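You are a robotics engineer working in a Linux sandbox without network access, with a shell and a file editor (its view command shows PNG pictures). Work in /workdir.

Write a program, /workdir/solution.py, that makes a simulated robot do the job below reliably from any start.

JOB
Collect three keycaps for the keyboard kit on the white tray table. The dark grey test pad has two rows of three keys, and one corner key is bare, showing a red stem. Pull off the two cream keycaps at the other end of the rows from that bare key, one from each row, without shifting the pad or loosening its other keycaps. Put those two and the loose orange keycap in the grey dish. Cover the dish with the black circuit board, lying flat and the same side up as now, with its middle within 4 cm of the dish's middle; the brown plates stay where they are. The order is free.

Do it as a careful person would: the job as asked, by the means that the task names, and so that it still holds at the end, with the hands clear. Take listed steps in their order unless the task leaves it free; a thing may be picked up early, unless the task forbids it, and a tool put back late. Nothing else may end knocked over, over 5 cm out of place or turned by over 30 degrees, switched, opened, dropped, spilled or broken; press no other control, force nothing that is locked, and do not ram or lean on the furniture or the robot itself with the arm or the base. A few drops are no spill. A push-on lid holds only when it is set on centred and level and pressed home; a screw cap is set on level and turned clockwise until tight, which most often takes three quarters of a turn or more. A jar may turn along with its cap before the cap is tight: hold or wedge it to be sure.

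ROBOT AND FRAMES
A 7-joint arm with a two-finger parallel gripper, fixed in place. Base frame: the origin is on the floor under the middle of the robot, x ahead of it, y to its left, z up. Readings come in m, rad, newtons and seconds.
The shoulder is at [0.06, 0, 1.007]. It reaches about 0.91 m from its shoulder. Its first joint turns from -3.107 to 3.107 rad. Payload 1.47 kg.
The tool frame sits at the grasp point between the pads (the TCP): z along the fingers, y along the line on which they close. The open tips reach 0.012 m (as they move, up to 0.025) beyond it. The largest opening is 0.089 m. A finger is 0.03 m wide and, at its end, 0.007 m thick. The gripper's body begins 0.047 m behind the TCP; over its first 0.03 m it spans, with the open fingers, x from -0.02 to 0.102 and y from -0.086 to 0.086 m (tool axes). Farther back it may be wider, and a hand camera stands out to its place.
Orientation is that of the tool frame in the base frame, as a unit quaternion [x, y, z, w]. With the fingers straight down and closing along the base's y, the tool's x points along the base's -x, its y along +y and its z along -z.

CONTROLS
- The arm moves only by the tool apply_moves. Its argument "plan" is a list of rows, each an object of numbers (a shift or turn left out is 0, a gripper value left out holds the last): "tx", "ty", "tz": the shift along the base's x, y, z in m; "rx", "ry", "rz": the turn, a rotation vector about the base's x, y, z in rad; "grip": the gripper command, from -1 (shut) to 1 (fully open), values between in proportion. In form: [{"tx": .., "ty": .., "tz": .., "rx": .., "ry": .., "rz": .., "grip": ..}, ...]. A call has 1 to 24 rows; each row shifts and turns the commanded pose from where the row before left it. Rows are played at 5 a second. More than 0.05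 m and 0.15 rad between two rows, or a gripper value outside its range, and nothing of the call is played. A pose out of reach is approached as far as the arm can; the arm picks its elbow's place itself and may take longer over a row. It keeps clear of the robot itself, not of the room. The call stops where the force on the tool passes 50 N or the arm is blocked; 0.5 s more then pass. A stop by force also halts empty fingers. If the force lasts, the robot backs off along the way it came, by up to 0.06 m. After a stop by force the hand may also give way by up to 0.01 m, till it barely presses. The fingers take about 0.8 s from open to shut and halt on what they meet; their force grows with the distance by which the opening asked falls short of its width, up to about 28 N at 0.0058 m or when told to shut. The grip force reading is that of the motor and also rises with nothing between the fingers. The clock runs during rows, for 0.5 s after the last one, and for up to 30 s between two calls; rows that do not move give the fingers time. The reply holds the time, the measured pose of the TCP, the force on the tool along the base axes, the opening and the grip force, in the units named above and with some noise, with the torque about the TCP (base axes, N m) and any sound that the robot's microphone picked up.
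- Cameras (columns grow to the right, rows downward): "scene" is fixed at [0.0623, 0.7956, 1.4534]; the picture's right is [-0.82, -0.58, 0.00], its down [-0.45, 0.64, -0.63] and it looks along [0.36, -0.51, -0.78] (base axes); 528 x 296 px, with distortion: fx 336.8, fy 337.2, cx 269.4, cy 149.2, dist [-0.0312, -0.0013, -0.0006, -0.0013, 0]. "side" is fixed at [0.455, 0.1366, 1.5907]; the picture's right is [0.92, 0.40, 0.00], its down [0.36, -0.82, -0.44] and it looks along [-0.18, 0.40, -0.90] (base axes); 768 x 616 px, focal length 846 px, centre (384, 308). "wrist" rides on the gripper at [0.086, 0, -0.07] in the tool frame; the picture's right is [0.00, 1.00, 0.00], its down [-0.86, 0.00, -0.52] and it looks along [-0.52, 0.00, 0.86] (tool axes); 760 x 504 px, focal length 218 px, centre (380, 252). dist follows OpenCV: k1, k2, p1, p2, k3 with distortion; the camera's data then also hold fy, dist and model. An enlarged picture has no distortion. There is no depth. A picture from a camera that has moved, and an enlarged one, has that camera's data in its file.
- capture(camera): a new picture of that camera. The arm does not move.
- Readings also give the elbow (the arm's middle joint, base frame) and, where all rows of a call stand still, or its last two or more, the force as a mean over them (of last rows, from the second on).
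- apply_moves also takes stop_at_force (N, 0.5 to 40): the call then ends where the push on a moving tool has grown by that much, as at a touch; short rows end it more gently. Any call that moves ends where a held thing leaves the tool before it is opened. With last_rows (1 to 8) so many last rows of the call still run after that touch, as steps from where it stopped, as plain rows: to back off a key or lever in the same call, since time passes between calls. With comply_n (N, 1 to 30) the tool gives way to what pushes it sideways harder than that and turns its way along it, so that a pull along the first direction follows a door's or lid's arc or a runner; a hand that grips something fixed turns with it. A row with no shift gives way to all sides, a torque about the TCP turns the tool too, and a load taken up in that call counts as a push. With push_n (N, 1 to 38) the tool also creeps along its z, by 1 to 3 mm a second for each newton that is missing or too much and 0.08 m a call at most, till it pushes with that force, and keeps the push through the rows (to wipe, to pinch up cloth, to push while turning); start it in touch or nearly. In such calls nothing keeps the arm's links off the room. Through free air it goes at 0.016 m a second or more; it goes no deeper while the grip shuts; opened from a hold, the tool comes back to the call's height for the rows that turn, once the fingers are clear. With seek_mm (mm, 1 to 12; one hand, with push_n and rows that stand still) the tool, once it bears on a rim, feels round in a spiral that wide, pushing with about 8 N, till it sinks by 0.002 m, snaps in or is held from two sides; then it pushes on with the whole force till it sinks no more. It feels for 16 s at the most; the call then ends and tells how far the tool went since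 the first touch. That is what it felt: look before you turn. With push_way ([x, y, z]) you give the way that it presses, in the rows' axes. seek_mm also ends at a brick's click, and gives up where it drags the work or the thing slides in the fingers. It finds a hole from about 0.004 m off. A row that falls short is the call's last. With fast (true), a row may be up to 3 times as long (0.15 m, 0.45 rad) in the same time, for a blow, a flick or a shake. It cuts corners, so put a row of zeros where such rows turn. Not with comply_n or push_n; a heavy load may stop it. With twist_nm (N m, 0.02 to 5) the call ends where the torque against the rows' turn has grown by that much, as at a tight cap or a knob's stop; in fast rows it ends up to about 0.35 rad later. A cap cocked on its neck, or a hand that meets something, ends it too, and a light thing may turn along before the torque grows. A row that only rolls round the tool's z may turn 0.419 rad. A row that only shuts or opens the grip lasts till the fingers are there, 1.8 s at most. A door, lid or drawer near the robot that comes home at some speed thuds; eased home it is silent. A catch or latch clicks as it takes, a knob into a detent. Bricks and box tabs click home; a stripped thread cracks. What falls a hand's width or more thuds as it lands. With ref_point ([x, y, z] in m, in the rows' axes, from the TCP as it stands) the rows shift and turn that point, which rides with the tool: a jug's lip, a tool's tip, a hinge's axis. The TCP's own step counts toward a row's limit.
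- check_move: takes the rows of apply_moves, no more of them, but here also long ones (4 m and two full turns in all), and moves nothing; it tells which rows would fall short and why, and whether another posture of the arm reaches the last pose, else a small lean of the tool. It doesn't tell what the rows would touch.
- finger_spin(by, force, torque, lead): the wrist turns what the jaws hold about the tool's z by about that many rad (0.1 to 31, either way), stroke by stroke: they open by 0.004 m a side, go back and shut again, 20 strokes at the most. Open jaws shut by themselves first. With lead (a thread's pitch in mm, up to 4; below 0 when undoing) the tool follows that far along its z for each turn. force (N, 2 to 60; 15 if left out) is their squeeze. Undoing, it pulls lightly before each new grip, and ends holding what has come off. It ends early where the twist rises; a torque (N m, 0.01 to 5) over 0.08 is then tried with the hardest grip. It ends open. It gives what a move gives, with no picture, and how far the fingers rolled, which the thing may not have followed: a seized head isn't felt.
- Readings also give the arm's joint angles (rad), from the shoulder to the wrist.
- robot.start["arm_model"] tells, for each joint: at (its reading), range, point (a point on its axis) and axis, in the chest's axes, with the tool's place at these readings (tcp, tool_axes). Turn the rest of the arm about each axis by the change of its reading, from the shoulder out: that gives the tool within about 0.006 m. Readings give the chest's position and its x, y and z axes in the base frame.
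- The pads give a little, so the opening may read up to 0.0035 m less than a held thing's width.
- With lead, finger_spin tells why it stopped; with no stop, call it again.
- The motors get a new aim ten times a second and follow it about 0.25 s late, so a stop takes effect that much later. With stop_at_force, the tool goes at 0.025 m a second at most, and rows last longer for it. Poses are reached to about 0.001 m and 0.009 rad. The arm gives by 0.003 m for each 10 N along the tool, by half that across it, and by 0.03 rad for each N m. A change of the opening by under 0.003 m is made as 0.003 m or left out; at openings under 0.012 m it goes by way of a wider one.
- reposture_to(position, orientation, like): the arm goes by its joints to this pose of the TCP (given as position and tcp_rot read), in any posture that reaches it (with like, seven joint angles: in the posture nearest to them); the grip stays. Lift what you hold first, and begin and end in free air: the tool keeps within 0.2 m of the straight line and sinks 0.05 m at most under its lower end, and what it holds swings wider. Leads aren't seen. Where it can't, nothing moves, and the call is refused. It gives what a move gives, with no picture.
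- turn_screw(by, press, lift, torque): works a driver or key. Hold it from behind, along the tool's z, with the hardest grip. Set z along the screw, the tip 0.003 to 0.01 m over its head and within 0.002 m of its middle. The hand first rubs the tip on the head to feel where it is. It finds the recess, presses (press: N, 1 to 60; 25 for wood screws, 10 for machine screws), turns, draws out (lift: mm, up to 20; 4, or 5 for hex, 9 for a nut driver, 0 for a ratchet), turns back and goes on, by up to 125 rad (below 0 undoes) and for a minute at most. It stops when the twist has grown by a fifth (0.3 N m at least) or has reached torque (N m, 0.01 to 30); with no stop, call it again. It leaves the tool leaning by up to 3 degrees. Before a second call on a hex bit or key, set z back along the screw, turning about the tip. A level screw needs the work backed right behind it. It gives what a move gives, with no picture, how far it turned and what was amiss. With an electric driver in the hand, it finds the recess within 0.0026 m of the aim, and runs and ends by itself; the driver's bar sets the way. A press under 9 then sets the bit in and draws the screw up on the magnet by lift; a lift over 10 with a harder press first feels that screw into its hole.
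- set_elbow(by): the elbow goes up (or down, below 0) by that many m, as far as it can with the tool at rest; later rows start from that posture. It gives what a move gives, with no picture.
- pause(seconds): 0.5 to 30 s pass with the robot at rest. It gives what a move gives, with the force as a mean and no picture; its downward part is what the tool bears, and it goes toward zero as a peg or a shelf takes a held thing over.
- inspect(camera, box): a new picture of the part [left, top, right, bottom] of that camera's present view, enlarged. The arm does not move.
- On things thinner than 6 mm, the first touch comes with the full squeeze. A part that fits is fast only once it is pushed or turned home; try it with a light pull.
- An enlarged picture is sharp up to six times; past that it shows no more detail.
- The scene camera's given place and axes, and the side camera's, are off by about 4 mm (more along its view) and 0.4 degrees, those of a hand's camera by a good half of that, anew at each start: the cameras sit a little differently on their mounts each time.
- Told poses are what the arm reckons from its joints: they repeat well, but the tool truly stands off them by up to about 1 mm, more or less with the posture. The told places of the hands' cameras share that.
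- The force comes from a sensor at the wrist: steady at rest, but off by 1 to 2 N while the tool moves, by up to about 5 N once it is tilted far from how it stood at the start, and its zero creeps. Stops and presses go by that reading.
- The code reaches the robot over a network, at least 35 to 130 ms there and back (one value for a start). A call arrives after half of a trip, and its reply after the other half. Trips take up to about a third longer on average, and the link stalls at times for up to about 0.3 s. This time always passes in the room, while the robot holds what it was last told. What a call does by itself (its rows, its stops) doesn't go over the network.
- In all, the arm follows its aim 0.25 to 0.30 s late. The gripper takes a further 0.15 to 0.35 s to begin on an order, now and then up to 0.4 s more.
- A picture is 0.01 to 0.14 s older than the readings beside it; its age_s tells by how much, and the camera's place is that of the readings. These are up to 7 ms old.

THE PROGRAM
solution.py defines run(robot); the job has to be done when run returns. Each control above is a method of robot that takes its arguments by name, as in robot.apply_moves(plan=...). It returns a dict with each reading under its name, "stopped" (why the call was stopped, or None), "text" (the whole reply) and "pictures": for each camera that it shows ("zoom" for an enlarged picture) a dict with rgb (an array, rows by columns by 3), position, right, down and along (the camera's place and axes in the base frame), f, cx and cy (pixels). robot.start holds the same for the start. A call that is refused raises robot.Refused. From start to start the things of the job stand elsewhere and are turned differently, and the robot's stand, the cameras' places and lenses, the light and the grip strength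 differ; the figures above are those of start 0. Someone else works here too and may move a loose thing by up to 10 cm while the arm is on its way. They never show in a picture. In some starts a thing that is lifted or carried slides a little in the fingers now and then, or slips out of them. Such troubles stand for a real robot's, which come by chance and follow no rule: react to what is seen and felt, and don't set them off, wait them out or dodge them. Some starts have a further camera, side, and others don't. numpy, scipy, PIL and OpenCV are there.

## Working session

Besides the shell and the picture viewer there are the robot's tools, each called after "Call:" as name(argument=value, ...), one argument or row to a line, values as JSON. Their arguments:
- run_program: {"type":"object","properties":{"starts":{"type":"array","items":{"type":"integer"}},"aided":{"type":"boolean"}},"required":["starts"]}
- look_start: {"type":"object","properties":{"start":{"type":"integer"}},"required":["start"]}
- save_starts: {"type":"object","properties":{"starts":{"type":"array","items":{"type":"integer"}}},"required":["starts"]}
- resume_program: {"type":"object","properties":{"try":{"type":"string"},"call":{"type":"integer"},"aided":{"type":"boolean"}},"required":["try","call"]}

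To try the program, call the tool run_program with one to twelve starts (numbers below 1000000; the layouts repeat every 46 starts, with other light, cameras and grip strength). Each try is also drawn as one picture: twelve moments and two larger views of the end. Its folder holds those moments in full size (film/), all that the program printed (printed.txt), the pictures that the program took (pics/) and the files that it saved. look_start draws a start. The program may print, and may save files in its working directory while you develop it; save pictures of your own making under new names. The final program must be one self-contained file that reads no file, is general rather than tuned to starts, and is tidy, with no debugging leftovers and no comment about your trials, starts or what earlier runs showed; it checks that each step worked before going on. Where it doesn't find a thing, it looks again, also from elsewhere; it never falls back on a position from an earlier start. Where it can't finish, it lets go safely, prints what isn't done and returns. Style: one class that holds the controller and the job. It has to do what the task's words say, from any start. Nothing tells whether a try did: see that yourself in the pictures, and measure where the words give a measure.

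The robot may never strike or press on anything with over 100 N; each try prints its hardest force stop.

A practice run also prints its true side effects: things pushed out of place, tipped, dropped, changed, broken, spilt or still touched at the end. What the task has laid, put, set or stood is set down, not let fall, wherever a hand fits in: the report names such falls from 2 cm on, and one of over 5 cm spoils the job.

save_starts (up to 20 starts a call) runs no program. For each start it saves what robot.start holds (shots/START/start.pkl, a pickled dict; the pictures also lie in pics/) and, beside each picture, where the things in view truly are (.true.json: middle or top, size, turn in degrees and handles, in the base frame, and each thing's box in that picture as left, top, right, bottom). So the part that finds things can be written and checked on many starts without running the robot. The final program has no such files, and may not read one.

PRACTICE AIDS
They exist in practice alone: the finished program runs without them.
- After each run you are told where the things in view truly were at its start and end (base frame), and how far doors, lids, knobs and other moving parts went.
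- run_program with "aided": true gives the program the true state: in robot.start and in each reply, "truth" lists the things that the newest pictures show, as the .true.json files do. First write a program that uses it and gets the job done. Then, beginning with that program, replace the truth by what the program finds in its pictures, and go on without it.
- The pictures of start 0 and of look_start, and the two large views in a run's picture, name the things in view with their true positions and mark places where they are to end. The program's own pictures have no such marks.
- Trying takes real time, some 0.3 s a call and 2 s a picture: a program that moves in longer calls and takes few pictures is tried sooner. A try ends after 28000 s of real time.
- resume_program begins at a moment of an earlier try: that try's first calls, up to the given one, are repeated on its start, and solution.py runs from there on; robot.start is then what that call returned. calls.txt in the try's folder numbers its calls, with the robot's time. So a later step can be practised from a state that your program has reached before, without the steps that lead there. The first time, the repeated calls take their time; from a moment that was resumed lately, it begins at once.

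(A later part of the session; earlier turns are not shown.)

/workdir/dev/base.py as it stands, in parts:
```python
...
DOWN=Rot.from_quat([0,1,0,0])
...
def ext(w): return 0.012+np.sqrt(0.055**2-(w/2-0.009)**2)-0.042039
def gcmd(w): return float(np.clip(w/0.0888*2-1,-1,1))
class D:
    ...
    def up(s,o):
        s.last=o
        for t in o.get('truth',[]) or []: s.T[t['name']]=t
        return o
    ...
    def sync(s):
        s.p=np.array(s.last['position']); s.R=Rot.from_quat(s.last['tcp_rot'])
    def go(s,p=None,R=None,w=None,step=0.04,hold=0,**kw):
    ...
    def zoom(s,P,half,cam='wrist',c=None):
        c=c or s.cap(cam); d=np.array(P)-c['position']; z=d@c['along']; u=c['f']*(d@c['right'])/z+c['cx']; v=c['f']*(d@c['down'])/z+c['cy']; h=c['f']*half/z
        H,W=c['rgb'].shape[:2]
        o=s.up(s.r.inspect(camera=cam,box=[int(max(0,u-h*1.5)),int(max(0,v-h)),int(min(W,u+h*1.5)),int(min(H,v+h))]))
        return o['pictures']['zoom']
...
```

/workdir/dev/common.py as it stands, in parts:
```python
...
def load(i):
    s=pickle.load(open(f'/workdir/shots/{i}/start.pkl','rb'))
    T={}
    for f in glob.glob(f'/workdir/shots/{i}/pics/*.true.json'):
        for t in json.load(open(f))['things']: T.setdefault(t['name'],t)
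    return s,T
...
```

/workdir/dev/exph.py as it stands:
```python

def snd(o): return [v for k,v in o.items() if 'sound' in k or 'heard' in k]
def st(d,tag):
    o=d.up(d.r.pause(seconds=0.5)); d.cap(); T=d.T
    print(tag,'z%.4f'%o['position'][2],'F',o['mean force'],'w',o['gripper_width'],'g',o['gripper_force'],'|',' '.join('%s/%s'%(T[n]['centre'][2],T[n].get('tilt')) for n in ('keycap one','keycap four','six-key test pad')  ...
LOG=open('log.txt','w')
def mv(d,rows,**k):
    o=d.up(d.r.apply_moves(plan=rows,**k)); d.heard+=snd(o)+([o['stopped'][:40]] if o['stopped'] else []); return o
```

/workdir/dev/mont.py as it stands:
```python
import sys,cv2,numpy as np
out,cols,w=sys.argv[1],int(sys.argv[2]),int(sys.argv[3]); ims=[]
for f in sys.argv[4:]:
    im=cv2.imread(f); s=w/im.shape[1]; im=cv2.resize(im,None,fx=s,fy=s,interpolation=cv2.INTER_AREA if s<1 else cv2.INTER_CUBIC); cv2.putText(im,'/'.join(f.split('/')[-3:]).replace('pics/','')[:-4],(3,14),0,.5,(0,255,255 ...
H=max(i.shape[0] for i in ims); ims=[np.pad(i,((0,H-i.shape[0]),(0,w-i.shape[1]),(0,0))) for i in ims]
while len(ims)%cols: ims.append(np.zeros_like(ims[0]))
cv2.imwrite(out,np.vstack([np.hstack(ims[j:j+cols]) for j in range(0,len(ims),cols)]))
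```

View /workdir/dev/m.png

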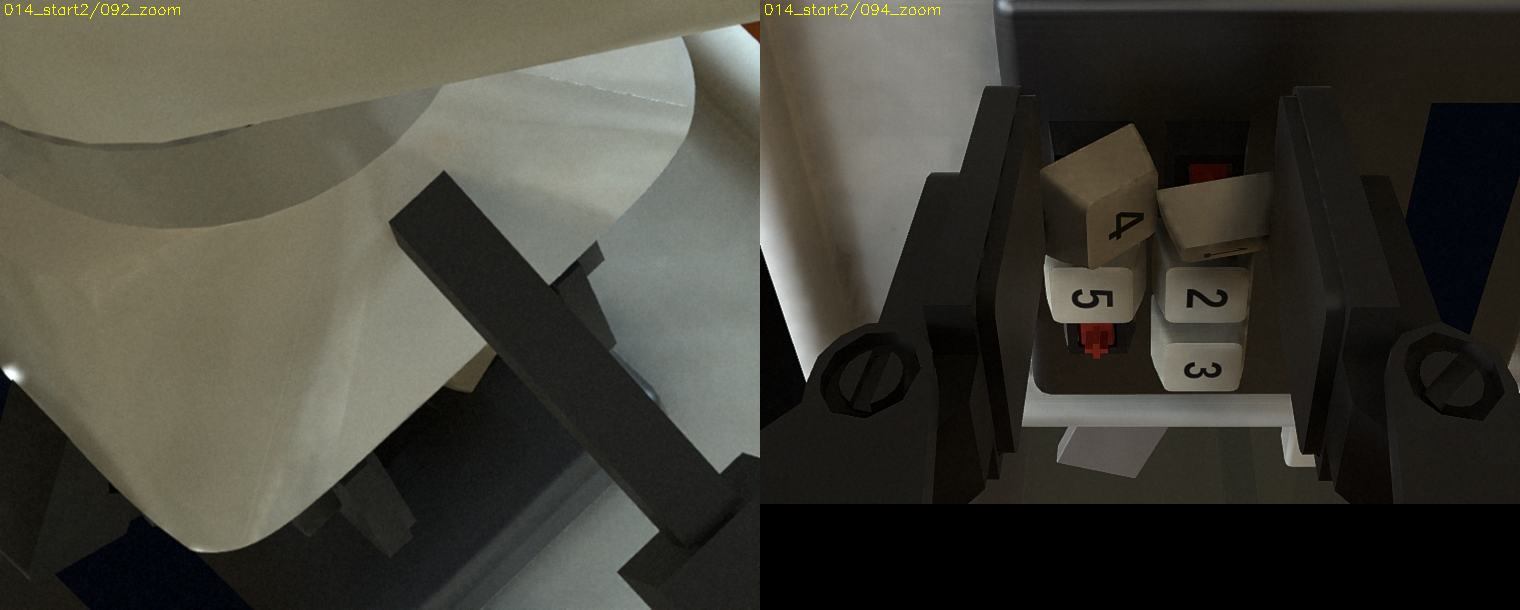

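```bash
cd /workdir; cat > dev/exp1.py <<'EOF'
def run(robot):
    d=D(robot); d.heard=[]
    st(d,'start')
    for i in range(8):
        R=Rot.from_quat(d.last['tcp_rot'])
        mv(d,[{'rx':-0.013}]*2,push_n=5,ref_point=[float(v) for v in R.apply([0,0.0255,ext(0.037)])]); st(d,' roll %.1f'%(np.degrees((Rot.from_quat(d.last['tcp_rot'])*DOWN.inv()).as_rotvec()[0])))
        if i in (3,7): d.zoom([0.51,0.425,0.77],0.04,'wrist')
    for i in range(6):
        mv(d,[{'tz':0.002}]); st(d,' up')
    d.zoom([0.51,0.425,0.77],0.04,'wrist')
EOF
cat dev/base.py dev/exph.py dev/exp1.py > solution.py
```

```text
(no output)
```

Call:
resume_program(
  try="012_start2",
  call=48,
  aided=true,
)

```text
start 2: the program crashed; ended at 70 s after 2 calls; force stops 0; side effects: key pad is still touched; keycap is still touched; keycap is still touched; picture: runs/015_start2/film.png
truly, at the start (base frame, m): keycap four middle [0.501, 0.415, 0.765], turned 0.0 degrees; test dish top [0.405, 0.5, 0.744], turned -90.0 degrees; keycap one middle [0.501, 0.434, 0.765], turned 0.0 degrees; orange keycap middle [0.409, 0.385, 0.744], turned -156.0 degrees; black circuit board middle [0.287, 0.518, 0.747], turned -90.0 degrees; grey test dish middle [0.405, 0.5, 0.749], turned -90.0 degrees; six-key test pad middle [0.52, 0.45, 0.751], turned 0.0 degrees; keycap five middle [0.52, 0.415, 0.765], turned 0.0 degrees; keycap two middle [0.52, 0.434, 0.765], turned 0.0 degrees; test key six middle [0.539, 0.415, 0.762], slid to -0.0 (shut 0.0, open 0.004); keycap three middle [0.539, 0.434, 0.765], turned 0.0 degrees; brown stepped plate middle [0.286, 0.516, 0.744], turned -90.0 degrees; brown stepped plate middle [0.286, 0.516, 0.741], turned -90.0 degrees; six-key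 test pad cord middle [0.53, 0.535, 0.766]; six-key test pad plug middle [0.52, 0.6, 0.761], turned 0.0 degrees; flat pin box middle [0.656, 0.418, 0.703], turned -110.0 degrees
truly, at the end (base frame, m): keycap four middle [0.501, 0.416, 0.765], turned 0.0 degrees; test dish top [0.405, 0.5, 0.744], turned -90.0 degrees; keycap one middle [0.501, 0.435, 0.765], turned 1.0 degrees; orange keycap middle [0.409, 0.385, 0.744], turned -156.0 degrees; black circuit board middle [0.287, 0.518, 0.747], turned -90.0 degrees; grey test dish middle [0.405, 0.5, 0.749], turned -90.0 degrees; six-key test pad middle [0.52, 0.451, 0.751], turned 0.0 degrees; keycap five middle [0.52, 0.415, 0.765], turned 0.0 degrees; keycap two middle [0.52, 0.435, 0.765], turned 0.0 degrees; keycap three middle [0.539, 0.434, 0.765], turned 0.0 degrees; test key six middle [0.539, 0.415, 0.762], slid to -0.0 (shut 0.0, open 0.004); six-key test pad cord middle [0.53, 0.536, 0.767]; six-key test pad plug middle [0.52, 0.6, 0.761], turned 0.0 degrees; flat pin box middle [0.656, 0.418, 0.703], turned -110.0 degrees; white eraser middle [0.65, 0.481, 0.706], turned -90.0 degrees; small white carton middle [0.656, 0.522, 0.711], turned -88.0 degrees
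truly, parts that move: test key six slides from 0 (shut) to 4 (open) mm: -0 at the start, -0 to -0 on the way, -0 at the end
Traceback (most recent call last):
  File "solution.py", line 56, in run
    R=Rot.from_quat(d.last['tcp_rot'])
                    ~~~~~~^^^^^^^^^^^
KeyError: 'tcp_rot'
```

```bash
cd /workdir; r=$(ls -d runs/* | tail -1); cat $r/log.txt; python3 dev/mont.py dev/m.png 3 520 $(ls $r/pics/*zoom.png | tail -3)
```

```text
start z0.7810 F [1.14, 0.44, 1.32] w 0.0365 g 21.1 | 0.765/3 0.765/2 0.751/0 []ls: cannot access 'runs/015_start2/pics/*zoom.png': No such file or directory
Traceback (most recent call last):
  File "/workdir/dev/mont.py", line 5, in <module>
    H=max(i.shape[0] for i in ims); ims=[np.pad(i,((0,H-i.shape[0]),(0,w-i.shape[1]),(0,0))) for i in ims]
ValueError: max() iterable argument is empty
```

View /workdir/dev/m.png

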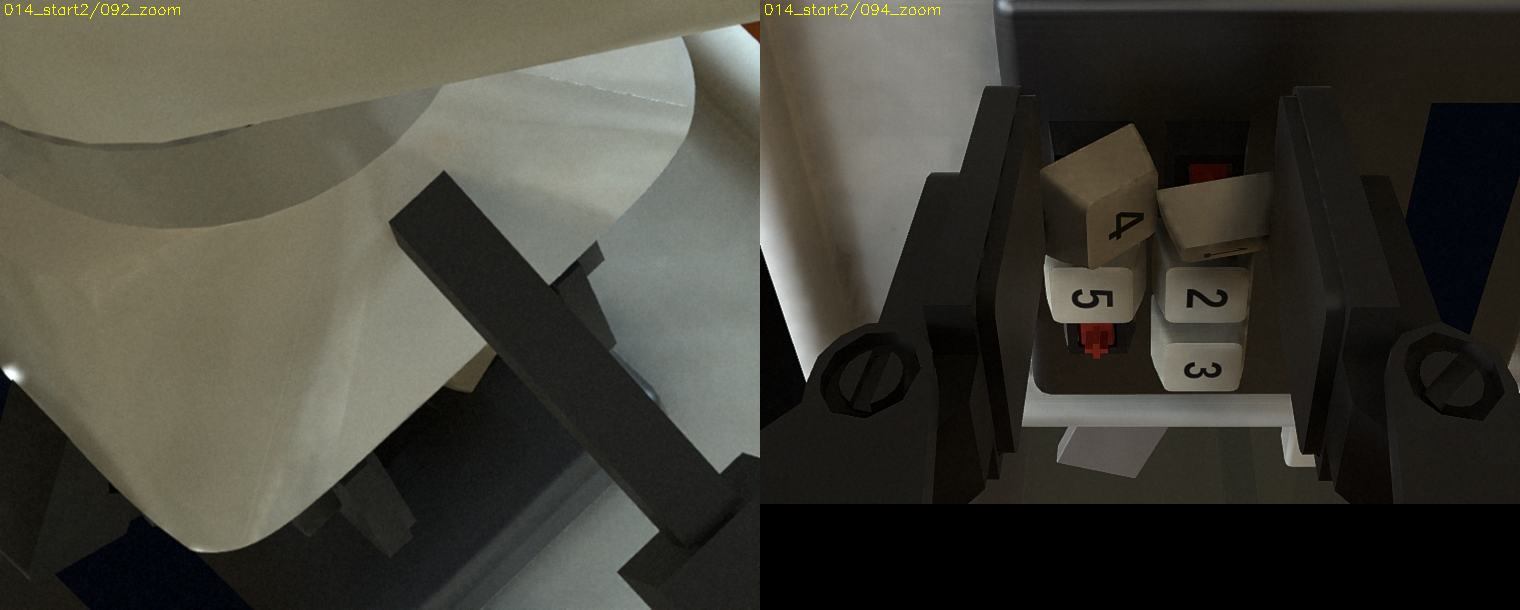

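```bash
cd /workdir; python3 - <<'EOF'
s=open('dev/base.py').read()
s=s.replace("        s.last=o\n        for t","        s.last=o if 'position' in o else s.last\n        for t")
open('dev/base.py','w').write(s)
EOF
cat dev/base.py dev/exph.py dev/exp1.py > solution.py
```

```text
(no output)
```

Call:
resume_program(
  try="012_start2",
  call=48,
  aided=true,
)

```text
start 2: the program ran to its end; ended at 104 s after 50 calls; force stops 0; side effects: keycap is still touched; keycap is still touched; picture: runs/016_start2/film.png
truly, at the start (base frame, m): keycap four middle [0.501, 0.415, 0.765], turned 0.0 degrees; test dish top [0.405, 0.5, 0.744], turned -90.0 degrees; keycap one middle [0.501, 0.434, 0.765], turned 0.0 degrees; orange keycap middle [0.409, 0.385, 0.744], turned -156.0 degrees; black circuit board middle [0.287, 0.518, 0.747], turned -90.0 degrees; grey test dish middle [0.405, 0.5, 0.749], turned -90.0 degrees; six-key test pad middle [0.52, 0.45, 0.751], turned 0.0 degrees; keycap five middle [0.52, 0.415, 0.765], turned 0.0 degrees; keycap two middle [0.52, 0.434, 0.765], turned 0.0 degrees; test key six middle [0.539, 0.415, 0.762], slid to -0.0 (shut 0.0, open 0.004); keycap three middle [0.539, 0.434, 0.765], turned 0.0 degrees; brown stepped plate middle [0.286, 0.516, 0.744], turned -90.0 degrees; brown stepped plate middle [0.286, 0.516, 0.741], turned -90.0 degrees; six-key test pad cord middle [0.53, 0.535, 0.766]; six-key test pad plug middle [0.52, 0.6, 0.761], turned 0.0 degrees; flat pin box middle [0.656, 0.418, 0.703], turned -110.0 degrees
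truly, at the end (base frame, m): keycap four middle [0.503, 0.421, 0.783], turned -1.0 degrees; test dish top [0.405, 0.5, 0.744], turned -90.0 degrees; keycap one middle [0.503, 0.437, 0.778], turned 1.0 degrees; orange keycap middle [0.409, 0.385, 0.744], turned -156.0 degrees; black circuit board middle [0.287, 0.518, 0.747], turned -90.0 degrees; grey test dish middle [0.405, 0.5, 0.749], turned -90.0 degrees; six-key test pad middle [0.52, 0.452, 0.758], turned 1.0 degrees; keycap two middle [0.522, 0.437, 0.773], turned 1.0 degrees; keycap five middle [0.523, 0.418, 0.774], turned 1.0 degrees; keycap three middle [0.541, 0.437, 0.771], turned 1.0 degrees; test key six middle [0.541, 0.418, 0.768], slid to -0.0 (shut 0.0, open 0.004); six-key test pad cord middle [0.53, 0.538, 0.769]; six-key test pad plug middle [0.52, 0.601, 0.761], turned 0.0 degrees; white eraser middle [0.65, 0.481, 0.706], turned -90.0 degrees; flat pin box middle [0.656, 0.418, 0.703], turned -110.0 degrees; small white carton middle [0.656, 0.522, 0.711], turned -88.0 degrees
truly, parts that move: test key six slides from 0 (shut) to 4 (open) mm: -0 at the start, -0 to -0 on the way, -0 at the end
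```

```bash
cd /workdir; r=$(ls -d runs/* | tail -1); cat $r/log.txt; python3 dev/mont.py dev/m.png 3 420 $(ls $r/pics/*zoom.png | tail -3)
```

```text
start z0.7810 F [1.14, 0.44, 1.32] w 0.0365 g 21.1 | 0.765/3 0.765/2 0.751/0 []
 roll -0.1 z0.7811 F [0.16, -0.32, 0.77] w 0.0365 g 21.1 | 0.766/4 0.766/2 0.751/0 ['stopped in row 2: the held thing left th']
 roll -0.5 z0.7814 F [0.07, -0.48, 0.46] w 0.0365 g 20.6 | 0.766/5 0.766/3 0.752/0 ['stopped in row 2: the held thing left th']
 roll -0.9 z0.7812 F [0.09, -0.97, 0.0] w 0.0365 g 20.4 | 0.766/8 0.767/4 0.751/0 ['stopped in row 2: the held thing left th']
 roll -1.6 z0.7813 F [-0.54, -2.0, 4.75] w 0.0365 g 20.5 | 0.766/8 0.767/1 0.751/0 []
 roll -2.7 z0.7820 F [-0.52, -2.33, 5.34] w 0.0365 g 20.6 | 0.766/8 0.767/1 0.751/0 []
 roll -4.2 z0.7825 F [-0.74, -2.13, 5.8] w 0.0365 g 21.7 | 0.766/8 0.768/2 0.751/0 []
 roll -6.3 z0.7832 F [0.39, 0.17, 4.89] w 0.0336 g 16.5 | 0.767/9 0.772/28 0.751/0 []
 roll -7.9 z0.7838 F [-0.06, -0.4, 0.1] w 0.0331 g 15.3 | 0.767/9 0.772/26 0.751/0 ['stopped in row 2: the held thing left th']
 up z0.7849 F [-0.03, -0.08, -2.12] w 0.0331 g 15.2 | 0.769/9 0.774/26 0.752/1 []
 up z0.7870 F [-0.37, -0.06, -1.76] w 0.0331 g 15.7 | 0.77/10 0.775/25 0.753/2 []
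 up z0.7885 F [-0.28, 0.08, -2.08] w 0.0331 g 15.6 | 0.772/9 0.777/25 0.754/2 []
 up z0.7906 F [-0.12, -0.04, -2.48] w 0.0331 g 15.5 | 0.774/10 0.779/25 0.755/3 []
 up z0.7927 F [0.27, 0.12, -2.92] w 0.0331 g 15.3 | 0.776/11 0.781/25 0.757/5 []
 up z0.7949 F [-0.1, 0.28, -2.13] w 0.0331 g 15.7 | 0.778/11 0.783/25 0.758/6 []
```

```bash
cd /workdir; cat >> dev/exph.py <<'EOF'
def ang(d): return np.degrees((Rot.from_quat(d.last['tcp_rot'])*DOWN.inv()).as_rotvec())
def lever(d,a,press=2.5,px=0.014,py=0.0,axis=(0,-1,0),shift=0.007):
    R=Rot.from_quat(d.last['tcp_rot']); arm=R.apply([px,py,ext(0.037)]); turn=np.radians(a)*np.array(axis,float)
    lack=press-(d.last.get('mean force',d.last['ft_force'])[2]-0.3)
    s=arm-Rot.from_rotvec(turn).apply(arm)+np.array([shift*np.radians(a),0,-np.clip(0.0003*lack,-0.001,0.001)])
    mv(d,[dict(zip(['tx','ty','tz','rx','ry','rz'],map(float,np.r_[s,turn])))]); st(d,' lever %s M%s'%(np.round(ang(d)[:2],1),d.last['wrist_torque'][:2]))
EOF
cat > dev/exp1.py <<'EOF'
def run(robot):
    d=D(robot); d.heard=[]
    mv(d,[{'grip':gcmd(0.032)},{'tx':0.}]); st(d,'grip')
    for i in range(9):
        lever(d,2)
        if d.last['gripper_width']<0.0358: break
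    d.zoom([0.51,0.425,0.77],0.04,'wrist')
    mv(d,[{'grip':gcmd(0.027)},{'tx':0.}]); st(d,'grip')
    for i in range(4):
        mv(d,[{'tz':0.003}]); st(d,' up')
    d.zoom([0.51,0.425,0.77],0.04,'wrist')
EOF
cat dev/base.py dev/exph.py dev/exp1.py > solution.py
```

```text
(no output)
```

Call:
resume_program(
  try="012_start2",
  call=47,
  aided=true,
)

```text
start 2: the program ran to its end; ended at 104 s after 49 calls; force stops 0; side effects: key pad was pushed out of place; key pad is still touched; keycap is still touched; keycap is still touched; picture: runs/017_start2/film.png
truly, at the start (base frame, m): keycap four middle [0.501, 0.415, 0.765], turned 0.0 degrees; test dish top [0.405, 0.5, 0.744], turned -90.0 degrees; keycap one middle [0.501, 0.434, 0.765], turned 0.0 degrees; orange keycap middle [0.409, 0.385, 0.744], turned -156.0 degrees; black circuit board middle [0.287, 0.518, 0.747], turned -90.0 degrees; grey test dish middle [0.405, 0.5, 0.749], turned -90.0 degrees; six-key test pad middle [0.52, 0.45, 0.751], turned 0.0 degrees; keycap five middle [0.52, 0.415, 0.765], turned 0.0 degrees; keycap two middle [0.52, 0.434, 0.765], turned 0.0 degrees; test key six middle [0.539, 0.415, 0.762], slid to -0.0 (shut 0.0, open 0.004); keycap three middle [0.539, 0.434, 0.765], turned 0.0 degrees; brown stepped plate middle [0.286, 0.516, 0.744], turned -90.0 degrees; brown stepped plate middle [0.286, 0.516, 0.741], turned -90.0 degrees; six-key test pad cord middle [0.53, 0.535, 0.766]; six-key test pad plug middle [0.52, 0.6, 0.761], turned 0.0 degrees; flat pin box middle [0.656, 0.418, 0.703], turned -110.0 degrees
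truly, at the end (base frame, m): keycap four middle [0.499, 0.414, 0.781], turned 0.0 degrees; test dish top [0.405, 0.5, 0.744], turned -90.0 degrees; keycap one middle [0.499, 0.434, 0.781], turned 1.0 degrees; orange keycap middle [0.409, 0.385, 0.744], turned -156.0 degrees; black circuit board middle [0.287, 0.518, 0.747], turned -90.0 degrees; grey test dish middle [0.405, 0.5, 0.749], turned -90.0 degrees; six-key test pad middle [0.521, 0.449, 0.768], turned 0.0 degrees; keycap five middle [0.518, 0.414, 0.783], turned 0.0 degrees; keycap two middle [0.518, 0.433, 0.782], turned 0.0 degrees; keycap three middle [0.537, 0.434, 0.787], turned 0.0 degrees; test key six middle [0.537, 0.414, 0.784], slid to -0.0 (shut 0.0, open 0.004); six-key test pad cord middle [0.529, 0.539, 0.781]; six-key test pad plug middle [0.521, 0.601, 0.761], turned -4.0 degrees; flat pin box middle [0.656, 0.418, 0.703], turned -110.0 degrees; white eraser middle [0.65, 0.481, 0.706], turned -90.0 degrees; small white carton middle [0.656, 0.522, 0.711], turned -88.0 degrees
truly, parts that move: test key six slides from 0 (shut) to 4 (open) mm: -0 at the start, -0 to -0 on the way, -0 at the end
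```

```bash
cd /workdir; r=$(ls -d runs/* | tail -1); cat $r/log.txt; python3 dev/mont.py dev/m.png 2 560 $(ls $r/pics/*zoom.png | tail -2)
```

```text
grip z0.7809 F [-0.09, -0.53, 2.47] w 0.0367 g 11.3 | 0.765/1 0.765/0 0.751/0 ['pop']
 lever [ 0.3 -1.7] M[-0.16, 0.22] z0.7814 F [0.62, -0.47, 1.02] w 0.0365 g 11.1 | 0.767/4 0.767/5 0.751/0 ['pop']
 lever [ 0.2 -3.9] M[-0.22, 0.25] z0.7817 F [0.45, 0.0, 2.64] w 0.0367 g 11.2 | 0.767/4 0.767/4 0.751/0 []
 lever [ 0.5 -5.7] M[-0.29, 0.27] z0.7824 F [0.91, 1.89, 2.51] w 0.0367 g 16.3 | 0.768/6 0.768/6 0.752/1 []
 lever [ 0.2 -7.5] M[-0.34, 0.26] z0.7828 F [-0.32, 0.56, 3.33] w 0.0367 g 15.9 | 0.768/7 0.769/7 0.753/2 []
 lever [ 0.1 -9.8] M[-0.25, 0.35] z0.7835 F [-1.09, -0.17, 4.24] w 0.0367 g 16.0 | 0.769/10 0.77/9 0.755/4 []
 lever [  0.2 -11.5] M[-0.21, 0.33] z0.7841 F [-1.27, 1.14, 3.17] w 0.0367 g 16.0 | 0.77/12 0.77/11 0.756/5 []
 lever [  0.2 -13.4] M[-0.22, 0.3] z0.7846 F [-1.46, 0.44, 4.02] w 0.0367 g 16.4 | 0.771/14 0.771/13 0.757/7 []
 lever [  0.2 -15.6] M[-0.2, 0.28] z0.7852 F [-1.01, 1.14, 3.36] w 0.0367 g 16.2 | 0.772/16 0.772/15 0.759/9 []
 lever [  0.2 -17.4] M[-0.29, 0.35] z0.7853 F [-0.88, 0.92, 3.5] w 0.0367 g 16.5 | 0.773/17 0.773/17 0.76/10 []
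grip z0.7857 F [-0.56, 0.73, 3.47] w 0.0365 g 26.0 | 0.774/18 0.774/18 0.761/12 []
 up z0.7859 F [-0.04, 0.57, -1.59] w 0.0355 g 24.7 | 0.775/21 0.775/21 0.763/14 []
 up z0.7865 F [0.0, 0.34, -2.53] w 0.0355 g 24.6 | 0.775/21 0.776/21 0.763/14 ['stopped in row 1: the held thing left th']
 up z0.7892 F [-0.14, 0.61, -3.75] w 0.0355 g 25.2 | 0.778/20 0.778/21 0.766/14 []
 up z0.7920 F [0.16, 0.82, -3.41] w 0.0355 g 25.0 | 0.781/21 0.781/21 0.768/14 []
```

View /workdir/dev/m.png

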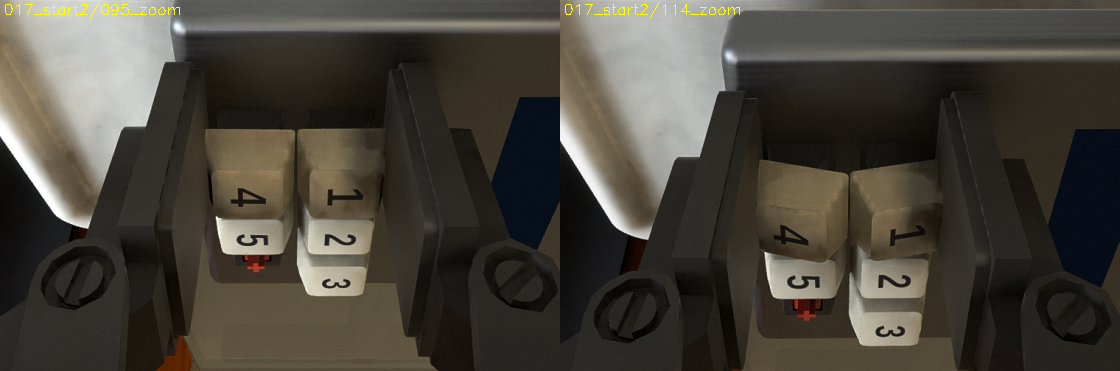

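```bash
cd /workdir; cat >> dev/exph.py <<'EOF'
def single(d,top,side,th,w=0.022,grip=0.0):
    th=np.radians(th); R=Rot.from_rotvec([-side*th,0,0])*DOWN
    dd=R.apply([0,0,1]); c=np.array([0,side*np.cos(th),-np.sin(th)])
    cin=-0.0068*np.cos(th); cout=0.009*np.cos(th)+0.009*np.sin(th); mid=(cin+cout)/2
    smax=(0.0135-(mid+w/2+0.007)*np.sin(th))/np.cos(th)
    P=lambda s: np.array(top)+[-0.007,0,0]+mid*c+(s-ext(w))*dd
    d.sync(); d.go(P(-0.02),R,w,step=0.01,hold=2); d.sync(); d.go(P(-0.004),R,step=0.004,hold=2); d.sync(); d.go(P(-0.004),R,hold=1); st(d,'hover err %s'%np.round(d.last['position']-P(-0.004),4))
    d.zoom(top,0.03)
    n=int((smax+0.004+0.003)/0.0006)
    mv(d,[dict(zip(['tx','ty','tz'],map(float,dd*0.0006)))]*n,stop_at_force=2.0); st(d,'touch s=%.4f smax=%.4f'%((np.array(d.last['position'])-P(0))@dd,smax))
    d.zoom(top,0.03)
    mv(d,[{'grip':gcmd(grip)},{'tx':0.}]); st(d,'grip')
    d.zoom(top,0.03)
EOF
cat > dev/exp1.py <<'EOF'
def run(robot):
    d=D(robot); d.heard=[]
    d.last=d.r.pause(seconds=0.5); top=[0.50185,0.4156,0.770]
    single(d,top,-1,24,grip=0.011)
    for i in range(6):
        mv(d,[{'tz':0.0015}]); st(d,' up')
    d.zoom(top,0.03)
EOF
cat dev/base.py dev/exph.py dev/exp1.py > solution.py
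```

```text
(no output)
```

Call:
resume_program(
  try="012_start2",
  call=39,
  aided=true,
)

```text
start 2: the program ran to its end; ended at 86 s after 38 calls; force stops 0; side effects: keycap is still touched; picture: runs/018_start2/film.png
truly, at the start (base frame, m): keycap four middle [0.501, 0.415, 0.765], turned 0.0 degrees; test dish top [0.405, 0.5, 0.744], turned -90.0 degrees; keycap one middle [0.501, 0.434, 0.765], turned 0.0 degrees; orange keycap middle [0.409, 0.385, 0.744], turned -156.0 degrees; black circuit board middle [0.287, 0.518, 0.747], turned -90.0 degrees; grey test dish middle [0.405, 0.5, 0.749], turned -90.0 degrees; six-key test pad middle [0.52, 0.45, 0.751], turned 0.0 degrees; keycap five middle [0.52, 0.415, 0.765], turned 0.0 degrees; keycap two middle [0.52, 0.434, 0.765], turned 0.0 degrees; test key six middle [0.539, 0.415, 0.762], slid to -0.0 (shut 0.0, open 0.004); keycap three middle [0.539, 0.434, 0.765], turned 0.0 degrees; brown stepped plate middle [0.286, 0.516, 0.744], turned -90.0 degrees; brown stepped plate middle [0.286, 0.516, 0.741], turned -90.0 degrees; six-key test pad cord middle [0.53, 0.535, 0.766]; six-key test pad plug middle [0.52, 0.6, 0.761], turned 0.0 degrees; flat pin box middle [0.656, 0.418, 0.703], turned -110.0 degrees
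truly, at the end (base frame, m): keycap four middle [0.501, 0.415, 0.771], turned 0.0 degrees; test dish top [0.405, 0.5, 0.744], turned -90.0 degrees; keycap one middle [0.501, 0.434, 0.765], turned 0.0 degrees; orange keycap middle [0.409, 0.385, 0.744], turned -156.0 degrees; black circuit board middle [0.287, 0.518, 0.747], turned -90.0 degrees; grey test dish middle [0.405, 0.5, 0.749], turned -90.0 degrees; six-key test pad middle [0.52, 0.45, 0.751], turned 0.0 degrees; keycap five middle [0.52, 0.415, 0.765], turned 0.0 degrees; keycap two middle [0.52, 0.434, 0.765], turned 0.0 degrees; test key six middle [0.539, 0.415, 0.762], slid to -0.0 (shut 0.0, open 0.004); keycap three middle [0.539, 0.434, 0.765], turned 0.0 degrees; six-key test pad cord middle [0.53, 0.535, 0.766]; flat pin box middle [0.656, 0.418, 0.703], turned -110.0 degrees; white eraser middle [0.65, 0.481, 0.706], turned -90.0 degrees; six-key test pad plug middle [0.52, 0.6, 0.761], turned 0.0 degrees; small white carton middle [0.656, 0.522, 0.711], turned -88.0 degrees
truly, parts that move: test key six slides from 0 (shut) to 4 (open) mm: -0 at the start, -0 to -0 on the way, -0 at the end
```

```bash
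cd /workdir; r=$(ls -d runs/* | tail -1); cat $r/log.txt; python3 dev/mont.py dev/m.png 2 600 $(ls $r/pics/*zoom.png | tail -4)
```

```text
hover err [ 0.001  -0.0004  0.0001] z0.7954 F [-0.17, 0.31, 0.29] w 0.0216 g 0.1 | 0.765/0 0.765/0 0.751/0 []
touch s=0.0060 smax=0.0055 z0.7859 F [0.08, 0.73, 0.45] w 0.0216 g 0.0 | 0.764/0 0.765/0 0.751/0 ['stopped in row 20: the force on the tool']
grip z0.7862 F [0.09, 0.34, 0.81] w 0.0175 g 16.8 | 0.764/0 0.765/1 0.751/0 []
 up z0.7877 F [-0.02, -0.07, -0.56] w 0.0161 g 13.6 | 0.765/0 0.765/6 0.751/0 []
 up z0.7891 F [-0.05, 0.11, 0.17] w 0.0156 g 15.9 | 0.765/0 0.766/9 0.751/0 []
 up z0.7903 F [0.15, 0.1, 0.07] w 0.0156 g 15.8 | 0.765/0 0.767/9 0.751/0 []
 up z0.7913 F [0.28, 0.03, -1.56] w 0.0156 g 16.3 | 0.765/0 0.768/10 0.751/0 []
 up z0.7933 F [0.16, 0.34, -0.04] w 0.0151 g 14.8 | 0.765/0 0.77/12 0.751/0 []
 up z0.7943 F [-0.08, 0.43, -0.35] w 0.0151 g 15.3 | 0.765/0 0.771/12 0.751/0 []
```

View /workdir/dev/m.png

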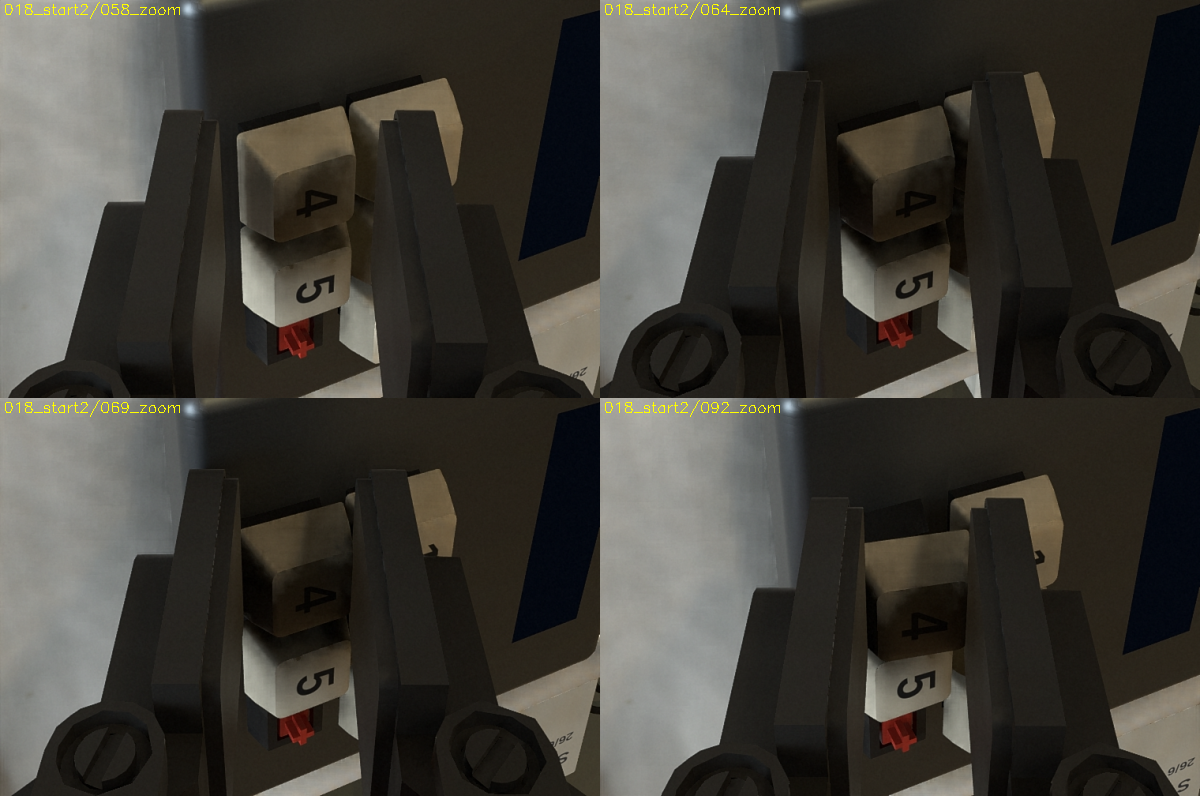

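```bash
cd /workdir; tail -3 runs/018_start2/calls.txt | cut -c1-200; cat > dev/exp1.py <<'EOF'
def run(robot):
    d=D(robot); d.heard=[]
    d.last=d.r.pause(seconds=0.5); top=[0.50185,0.4156,0.770]
    mv(d,[{'tz':0.003}]*3); st(d,'up')
    for i in range(4):
        d.r.pause(seconds=10); st(d,'wait'); print(d.T['keycap four'],file=LOG)
    d.sync(); d.go(d.p+[0,-0.06,0.03],d.R); d.zoom(d.p+[0,0.01,-0.02],0.03,'side'); d.zoom(d.p+[0,0.01,-0.02],0.04,'scene'); st(d,'moved')
    # second cap
    d.zoom(top,0.04)
EOF
cat dev/base.py dev/exph.py dev/exp1.py > solution.py; python3 -c "
import json;T=json.load(open('shots/2/pics/000_side.true.json')) if 0 else None"; ls shots/2 shots/2/pics; grep -h -A12 '"test key six"\|"keycap one"' shots/2/pics/000_side.true.json | tr -d ' \n' | cut -c1-600
```

```text
75 85.7 s capture
76 85.8 s capture
77 85.9 s inspect
shots/2:
pics
start.pkl

shots/2/pics:
000_scene.json
000_scene.png
000_scene.true.json
000_side.json
000_side.png
000_side.true.json
000_wrist.json
000_wrist.png
000_wrist.true.json
{"time_s":0.0,"things":[{"name":"keycapfour","centre":[0.501,0.415,0.765],"size":[0.018,0.018,0.009],"yaw":0.0,"tilt":0,"foot_top_z":[0.761,0.77],"box":[212,229,236,252]},{"name":"testdish","top":[0.405,0.5,0.744],"size":[0.109,0.089],"yaw":-90.0},{"name":"keycapone","centre":[0.501,0.434,0.765],"size":[0.018,0.018,0.009],"yaw":0.0,"tilt":0,"foot_top_z":[0.761,0.77],"box":[199,241,223,264]},{"name":"orangekeycap","centre":[0.409,0.385,0.744],"size":[0.018,0.018,0.009],"yaw":-156.0,"tilt":0,"foot_top_z":[0.74,0.749],"box":[297,275,318,295]},{"name":"blackcircuitboard","centre":[0.287,0.518,0.74
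```

Call:
resume_program(
  try="018_start2",
  call=77,
  aided=true,
)

```text
start 2: the program ran to its end; ended at 141 s after 25 calls; force stops 0; side effects: keycap is still touched; picture: runs/019_start2/film.png
truly, at the start (base frame, m): keycap four middle [0.501, 0.415, 0.765], turned 0.0 degrees; test dish top [0.405, 0.5, 0.744], turned -90.0 degrees; keycap one middle [0.501, 0.434, 0.765], turned 0.0 degrees; orange keycap middle [0.409, 0.385, 0.744], turned -156.0 degrees; black circuit board middle [0.287, 0.518, 0.747], turned -90.0 degrees; grey test dish middle [0.405, 0.5, 0.749], turned -90.0 degrees; six-key test pad middle [0.52, 0.45, 0.751], turned 0.0 degrees; keycap five middle [0.52, 0.415, 0.765], turned 0.0 degrees; keycap two middle [0.52, 0.434, 0.765], turned 0.0 degrees; test key six middle [0.539, 0.415, 0.762], slid to -0.0 (shut 0.0, open 0.004); keycap three middle [0.539, 0.434, 0.765], turned 0.0 degrees; brown stepped plate middle [0.286, 0.516, 0.744], turned -90.0 degrees; brown stepped plate middle [0.286, 0.516, 0.741], turned -90.0 degrees; six-key test pad cord middle [0.53, 0.535, 0.766]; six-key test pad plug middle [0.52, 0.6, 0.761], turned 0.0 degrees; flat pin box middle [0.656, 0.418, 0.703], turned -110.0 degrees
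truly, at the end (base frame, m): keycap four middle [0.502, 0.355, 0.81], turned 0.0 degrees; test dish top [0.405, 0.5, 0.744], turned -90.0 degrees; keycap one middle [0.501, 0.434, 0.765], turned 0.0 degrees; orange keycap middle [0.409, 0.385, 0.744], turned -156.0 degrees; black circuit board middle [0.287, 0.518, 0.747], turned -90.0 degrees; grey test dish middle [0.405, 0.5, 0.749], turned -90.0 degrees; six-key test pad middle [0.52, 0.45, 0.751], turned 0.0 degrees; keycap five middle [0.52, 0.415, 0.765], turned 0.0 degrees; test key four middle [0.501, 0.415, 0.762], slid to -0.0 (shut 0.0, open 0.004); test key six middle [0.539, 0.415, 0.762], slid to -0.0 (shut 0.0, open 0.004); keycap two middle [0.52, 0.434, 0.765], turned 0.0 degrees; keycap three middle [0.539, 0.434, 0.765], turned 0.0 degrees; six-key test pad cord middle [0.53, 0.535, 0.766]; flat pin box middle [0.656, 0.418, 0.703], turned -110.0 degrees; white eraser middle [0.65, 0.481, 0.706], turned -90.0 degrees; six-key test pad plug middle [0.52, 0.6, 0.761], turned 0.0 degrees
truly, parts that move: test key six slides from 0 (shut) to 4 (open) mm: -0 at the start, -0 to -0 on the way, -0 at the end; test key four slides from 0 (shut) to 4 (open) mm: -0 at the start, -0 to -0 on the way, -0 at the end
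```

```bash
cd /workdir; r=$(ls -d runs/* | tail -1); cat $r/log.txt; python3 dev/mont.py dev/m.png 3 500 $(ls $r/pics/*zoom.png | tail -3); python3 - <<'EOF'
import json
for t in json.load(open('/workdir/shots/2/pics/000_side.true.json'))['things']:
    if 'key six' in t['name'] or 'test pad' in t['name']: print(t)
EOF
```

```text
up z0.8035 F [-0.1, 0.37, -0.03] w 0.0151 g 14.9 | 0.765/0 0.78/12 0.751/0 []
wait z0.8035 F [-0.21, 0.47, -0.05] w 0.0151 g 15.2 | 0.765/0 0.78/12 0.751/0 []
{'name': 'keycap four', 'centre': [0.5, 0.415, 0.78], 'size': [0.018, 0.018, 0.009], 'yaw': 0.0, 'tilt': 12, 'foot_top_z': [0.774, 0.787]}
wait z0.8035 F [-0.19, 0.48, -0.04] w 0.0151 g 14.6 | 0.765/0 0.78/12 0.751/0 []
{'name': 'keycap four', 'centre': [0.5, 0.415, 0.78], 'size': [0.018, 0.018, 0.009], 'yaw': 0.0, 'tilt': 12, 'foot_top_z': [0.774, 0.787]}
wait z0.8035 F [-0.22, 0.46, -0.07] w 0.0151 g 15.0 | 0.765/0 0.78/12 0.751/0 []
{'name': 'keycap four', 'centre': [0.5, 0.415, 0.78], 'size': [0.018, 0.018, 0.009], 'yaw': 0.0, 'tilt': 12, 'foot_top_z': [0.774, 0.787]}
wait z0.8035 F [-0.22, 0.44, -0.04] w 0.0151 g 14.6 | 0.765/0 0.78/12 0.751/0 []
{'name': 'keycap four', 'centre': [0.5, 0.415, 0.78], 'size': [0.018, 0.018, 0.009], 'yaw': 0.0, 'tilt': 12, 'foot_top_z': [0.774, 0.787]}
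moved z0.8339 F [-0.22, 0.57, 0.1] w 0.0151 g 15.2 | 0.765/0 0.81/12 0.751/0 []
{'name': 'six-key test pad', 'centre': [0.52, 0.45, 0.751], 'size': [0.1, 0.1, 0.023], 'yaw': 0.0, 'tilt': 0, 'foot_top_z': [0.74, 0.763], 'box': [124, 193, 255, 319]}
{'name': 'test key six', 'centre': [0.539, 0.415, 0.762], 'handles': [[0.539, 0.415, 0.766]], 'moves': 'slides', 'axis': [0.0, 0.0, -1.0], 'now': -0.0, 'shut_open': [0.0, 0.004], 'box': [195, 212, 204, 220]}
{'name': 'six-key test pad cord', 'centre': [0.53, 0.535, 0.766], 'corners': [[0.548, 0.544, 0.774], [0.52, 0.57, 0.772], [0.52, 0.5, 0.748], [0.52, 0.5, 0.748]], 'top_z': 0.789, 'box': [95, 284, 156, 329]}
{'name': 'six-key test pad plug', 'centre': [0.52, 0.6, 0.761], 'size': [0.036, 0.04, 0.043], 'yaw': 0.0, 'tilt': 0, 'foot_top_z': [0.74, 0.783], 'box': [48, 322, 104, 374]}
```

View /workdir/dev/m.png

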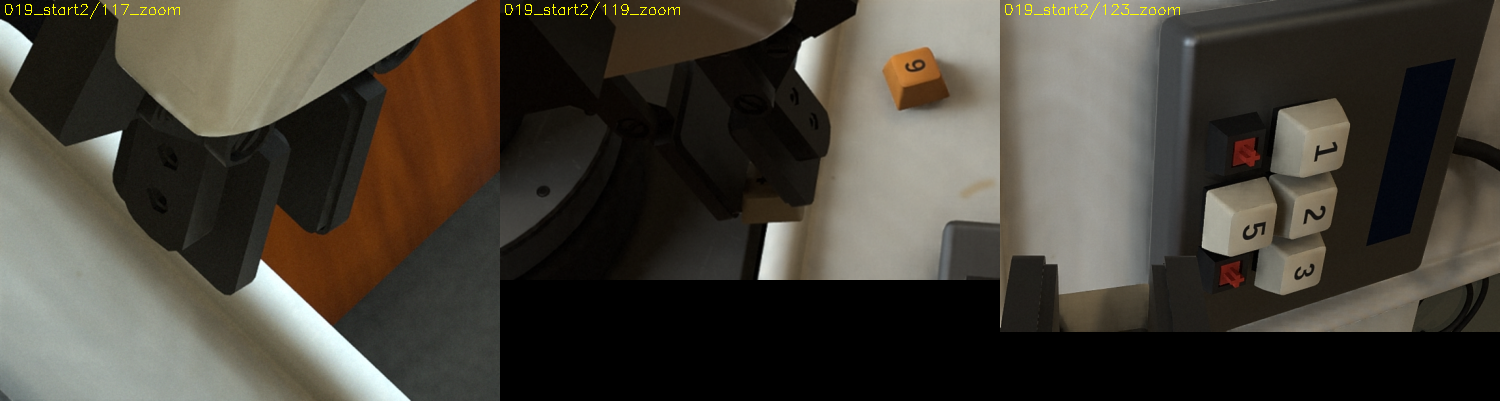

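```bash
cd /workdir; python3 - <<'EOF'
s=open('dev/exph.py').read()
s=s.replace("for n in ('keycap one','keycap four','six-key test pad')","for n in NAMES").replace("    d.zoom(top,0.03)\n","")
s+='''
NAMES=['keycap one','keycap four','six-key test pad']
def trial(d,top,side,th,names,drop,grip=0.011,w=0.022):
    NAMES[:2]=names; print('--- theta',th,'grip',grip,file=LOG)
    single(d,top,side,th,w=w,grip=grip)
    for i in range(5):
        mv(d,[{'tz':0.0015}]); st(d,' up')
    d.sync(); d.go(d.p+[0,0,0.012]); d.go(d.p+[drop[0]-top[0],drop[1]-top[1],0]); d.go(d.p+[0,0,-0.03],step=0.01); st(d,'there'); mv(d,[{'grip':gcmd(0.028)},{'tx':0.}]); d.go(d.p+[0,0,0.05]); st(d,'dropped')
    d.go(np.array(top)+[0,0,0.06],DOWN)
'''
open('dev/exph.py','w').write(s)
EOF
cat > dev/exp1.py <<'EOF'
def run(robot):
    d=D(robot); d.heard=[]
    d.last=d.r.pause(seconds=0.5); top=np.array([0.50185,0.4156,0.770]); P=0.01905
    trial(d,top,-1,20,['keycap four','keycap one'],(0.40,0.43))
    trial(d,top+[0,P,0],1,14,['keycap one','keycap two'],(0.40,0.48))
    trial(d,top+[P,0,0],-1,29,['keycap five','keycap two'],(0.36,0.40))
    trial(d,top+[P,P,0],1,9,['keycap two','keycap three'],(0.40,0.52))
EOF
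cat dev/base.py dev/exph.py dev/exp1.py > solution.py
```

```text
(no output)
```

Call:
resume_program(
  try="012_start2",
  call=39,
  aided=true,
)

```text
start 2: the program crashed; ended at 102 s after 43 calls; force stops 0; side effects: none; picture: runs/020_start2/film.png
truly, at the start (base frame, m): keycap four middle [0.501, 0.415, 0.765], turned 0.0 degrees; test dish top [0.405, 0.5, 0.744], turned -90.0 degrees; keycap one middle [0.501, 0.434, 0.765], turned 0.0 degrees; orange keycap middle [0.409, 0.385, 0.744], turned -156.0 degrees; black circuit board middle [0.287, 0.518, 0.747], turned -90.0 degrees; grey test dish middle [0.405, 0.5, 0.749], turned -90.0 degrees; six-key test pad middle [0.52, 0.45, 0.751], turned 0.0 degrees; keycap five middle [0.52, 0.415, 0.765], turned 0.0 degrees; keycap two middle [0.52, 0.434, 0.765], turned 0.0 degrees; test key six middle [0.539, 0.415, 0.762], slid to -0.0 (shut 0.0, open 0.004); keycap three middle [0.539, 0.434, 0.765], turned 0.0 degrees; brown stepped plate middle [0.286, 0.516, 0.744], turned -90.0 degrees; brown stepped plate middle [0.286, 0.516, 0.741], turned -90.0 degrees; six-key test pad cord middle [0.53, 0.535, 0.766]; six-key test pad plug middle [0.52, 0.6, 0.761], turned 0.0 degrees; flat pin box middle [0.656, 0.418, 0.703], turned -110.0 degrees
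truly, at the end (base frame, m): keycap four middle [0.399, 0.432, 0.744], turned 0.0 degrees; test dish top [0.406, 0.504, 0.744], turned -91.0 degrees; keycap one middle [0.501, 0.435, 0.765], turned 0.0 degrees; orange keycap middle [0.409, 0.385, 0.744], turned -156.0 degrees; black circuit board middle [0.287, 0.518, 0.747], turned -90.0 degrees; grey test dish middle [0.406, 0.504, 0.749], turned -91.0 degrees; six-key test pad middle [0.52, 0.451, 0.751], turned 0.0 degrees; keycap two middle [0.52, 0.435, 0.765], turned 0.0 degrees; keycap five middle [0.52, 0.416, 0.765], turned 0.0 degrees; keycap three middle [0.539, 0.435, 0.765], turned 0.0 degrees; six-key test pad cord middle [0.53, 0.536, 0.767]; six-key test pad plug middle [0.52, 0.6, 0.761], turned 0.0 degrees; white eraser middle [0.65, 0.481, 0.706], turned -90.0 degrees; flat pin box middle [0.656, 0.418, 0.703], turned -110.0 degrees; small white carton middle [0.656, 0.522, 0.711], turned -88.0 degrees; brown stepped plate middle [0.286, 0.516, 0.744], turned -90.0 degrees
truly, parts that move: test key six slides from 0 (shut) to 4 (open) mm: -0 at the start, -0 to -0 on the way, -0 at the end; test key four slides from 0 (shut) to 4 (open) mm: -0 at the start, -0 to -0 on the way, -0 at the end
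Traceback (most recent call last):
  File "solution.py", line 81, in run
    trial(d,top+[0,P,0],1,14,['keycap one','keycap two'],(0.40,0.48))
    ~~~~~^^^^^^^^^^^^^^^^^^^^^^^^^^^^^^^^^^^^^^^^^^^^^^^^^^^^^^^^^^^^
  File "solution.py", line 72, in trial
    single(d,top,side,th,w=w,grip=grip)
    ~~~~~~^^^^^^^^^^^^^^^^^^^^^^^^^^^^^
  File "solution.py", line 66, in single
    mv(d,[dict(zip(['tx','ty','tz'],map(float,dd*0.0006)))]*n,stop_at_force=2.0); st(d,'touch s=%.4f smax=%.4f'%((np.array(d.last['position'])-P(0))@dd,smax))
    ~~^^^^^^^^^^^^^^^^^^^^^^^^^^^^^^^^^^^^^^^^^^^^^^^^^^^^^^^^^^^^^^^^^^^^^^^^^^
  File "solution.py", line 51, in mv
    o=d.up(d.r.apply_moves(plan=rows,**k)); d.heard+=snd(o)+([o['stopped'][:40]] if o['stopped'] else []); return o
           ~~~~~~~~~~~~~~~^^^^^^^^^^^^^^^
Refused: the rows must be a list of 1 to 24 entries
```

```bash
cd /workdir; r=$(ls -d runs/* | tail -1); cat $r/log.txt
```

```text
--- theta 20 grip 0.011
hover err [0.0005 0.0002 0.0007] z0.7968 F [0.34, 0.75, 0.55] w 0.0216 g 0.1 | 0.765/0 0.765/0 0.751/0 []
touch s=0.0076 smax=0.0069 z0.7860 F [0.03, 0.5, 0.7] w 0.0221 g 0.4 | 0.765/0 0.762/0 0.751/0 ['click', 'stopped in row 21: the force on the tool']
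grip z0.7858 F [0.01, 0.3, 1.17] w 0.0175 g 16.9 | 0.765/0 0.762/0 0.751/0 []
 up z0.7863 F [-0.1, 0.02, -1.02] w 0.0175 g 16.7 | 0.765/1 0.762/0 0.751/0 []
 up z0.7883 F [0.03, 0.45, 0.37] w 0.0163 g 16.8 | 0.766/7 0.764/0 0.751/0 ['pop']
 up z0.7893 F [0.27, 0.54, 0.6] w 0.0163 g 16.8 | 0.767/7 0.765/0 0.751/0 []
 up z0.7915 F [0.16, 0.36, -0.38] w 0.0161 g 16.0 | 0.769/9 0.765/0 0.751/0 []
 up z0.7924 F [0.22, 0.39, 0.03] w 0.0161 g 16.3 | 0.77/9 0.765/0 0.751/0 []
there z0.7753 F [0.3, 0.62, 0.28] w 0.0161 g 15.5 | 0.753/9 0.765/0 0.751/0 []
dropped z0.8254 F [0.0, 0.59, 0.07] w 0.0276 g 0.0 | 0.744/0 0.765/0 0.751/0 []
--- theta 14 grip 0.011
hover err [ 0.0006 -0.      0.0006] z0.7981 F [0.08, 0.28, -0.03] w 0.0216 g 0.0 | 0.765/0 0.765/0 0.751/0 []
```

```bash
cd /workdir; sed -i 's/n=int((smax+0.004+0.003)\/0.0006)/n=24/; s/dd\*0.0006/dd*(smax+0.007)\/24/' dev/exph.py; cat > dev/exp1.py <<'EOF'
def run(robot):
    d=D(robot); d.heard=[]
    d.last=d.r.pause(seconds=0.5); top=np.array([0.50185,0.4156,0.770]); P=0.01905
    trial(d,top,-1,29,['keycap four','keycap one'],(0.40,0.50),grip=0)
    trial(d,top+[0,P,0],1,12,['keycap one','keycap two'],(0.40,0.525),grip=0)
    trial(d,top+[P,0,0],-1,24,['keycap five','keycap two'],(0.36,0.40),grip=0)
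    trial(d,top+[P,P,0],1,17,['keycap two','keycap three'],(0.33,0.40))
EOF
cat dev/base.py dev/exph.py dev/exp1.py > solution.py
```

```text
(no output)
```

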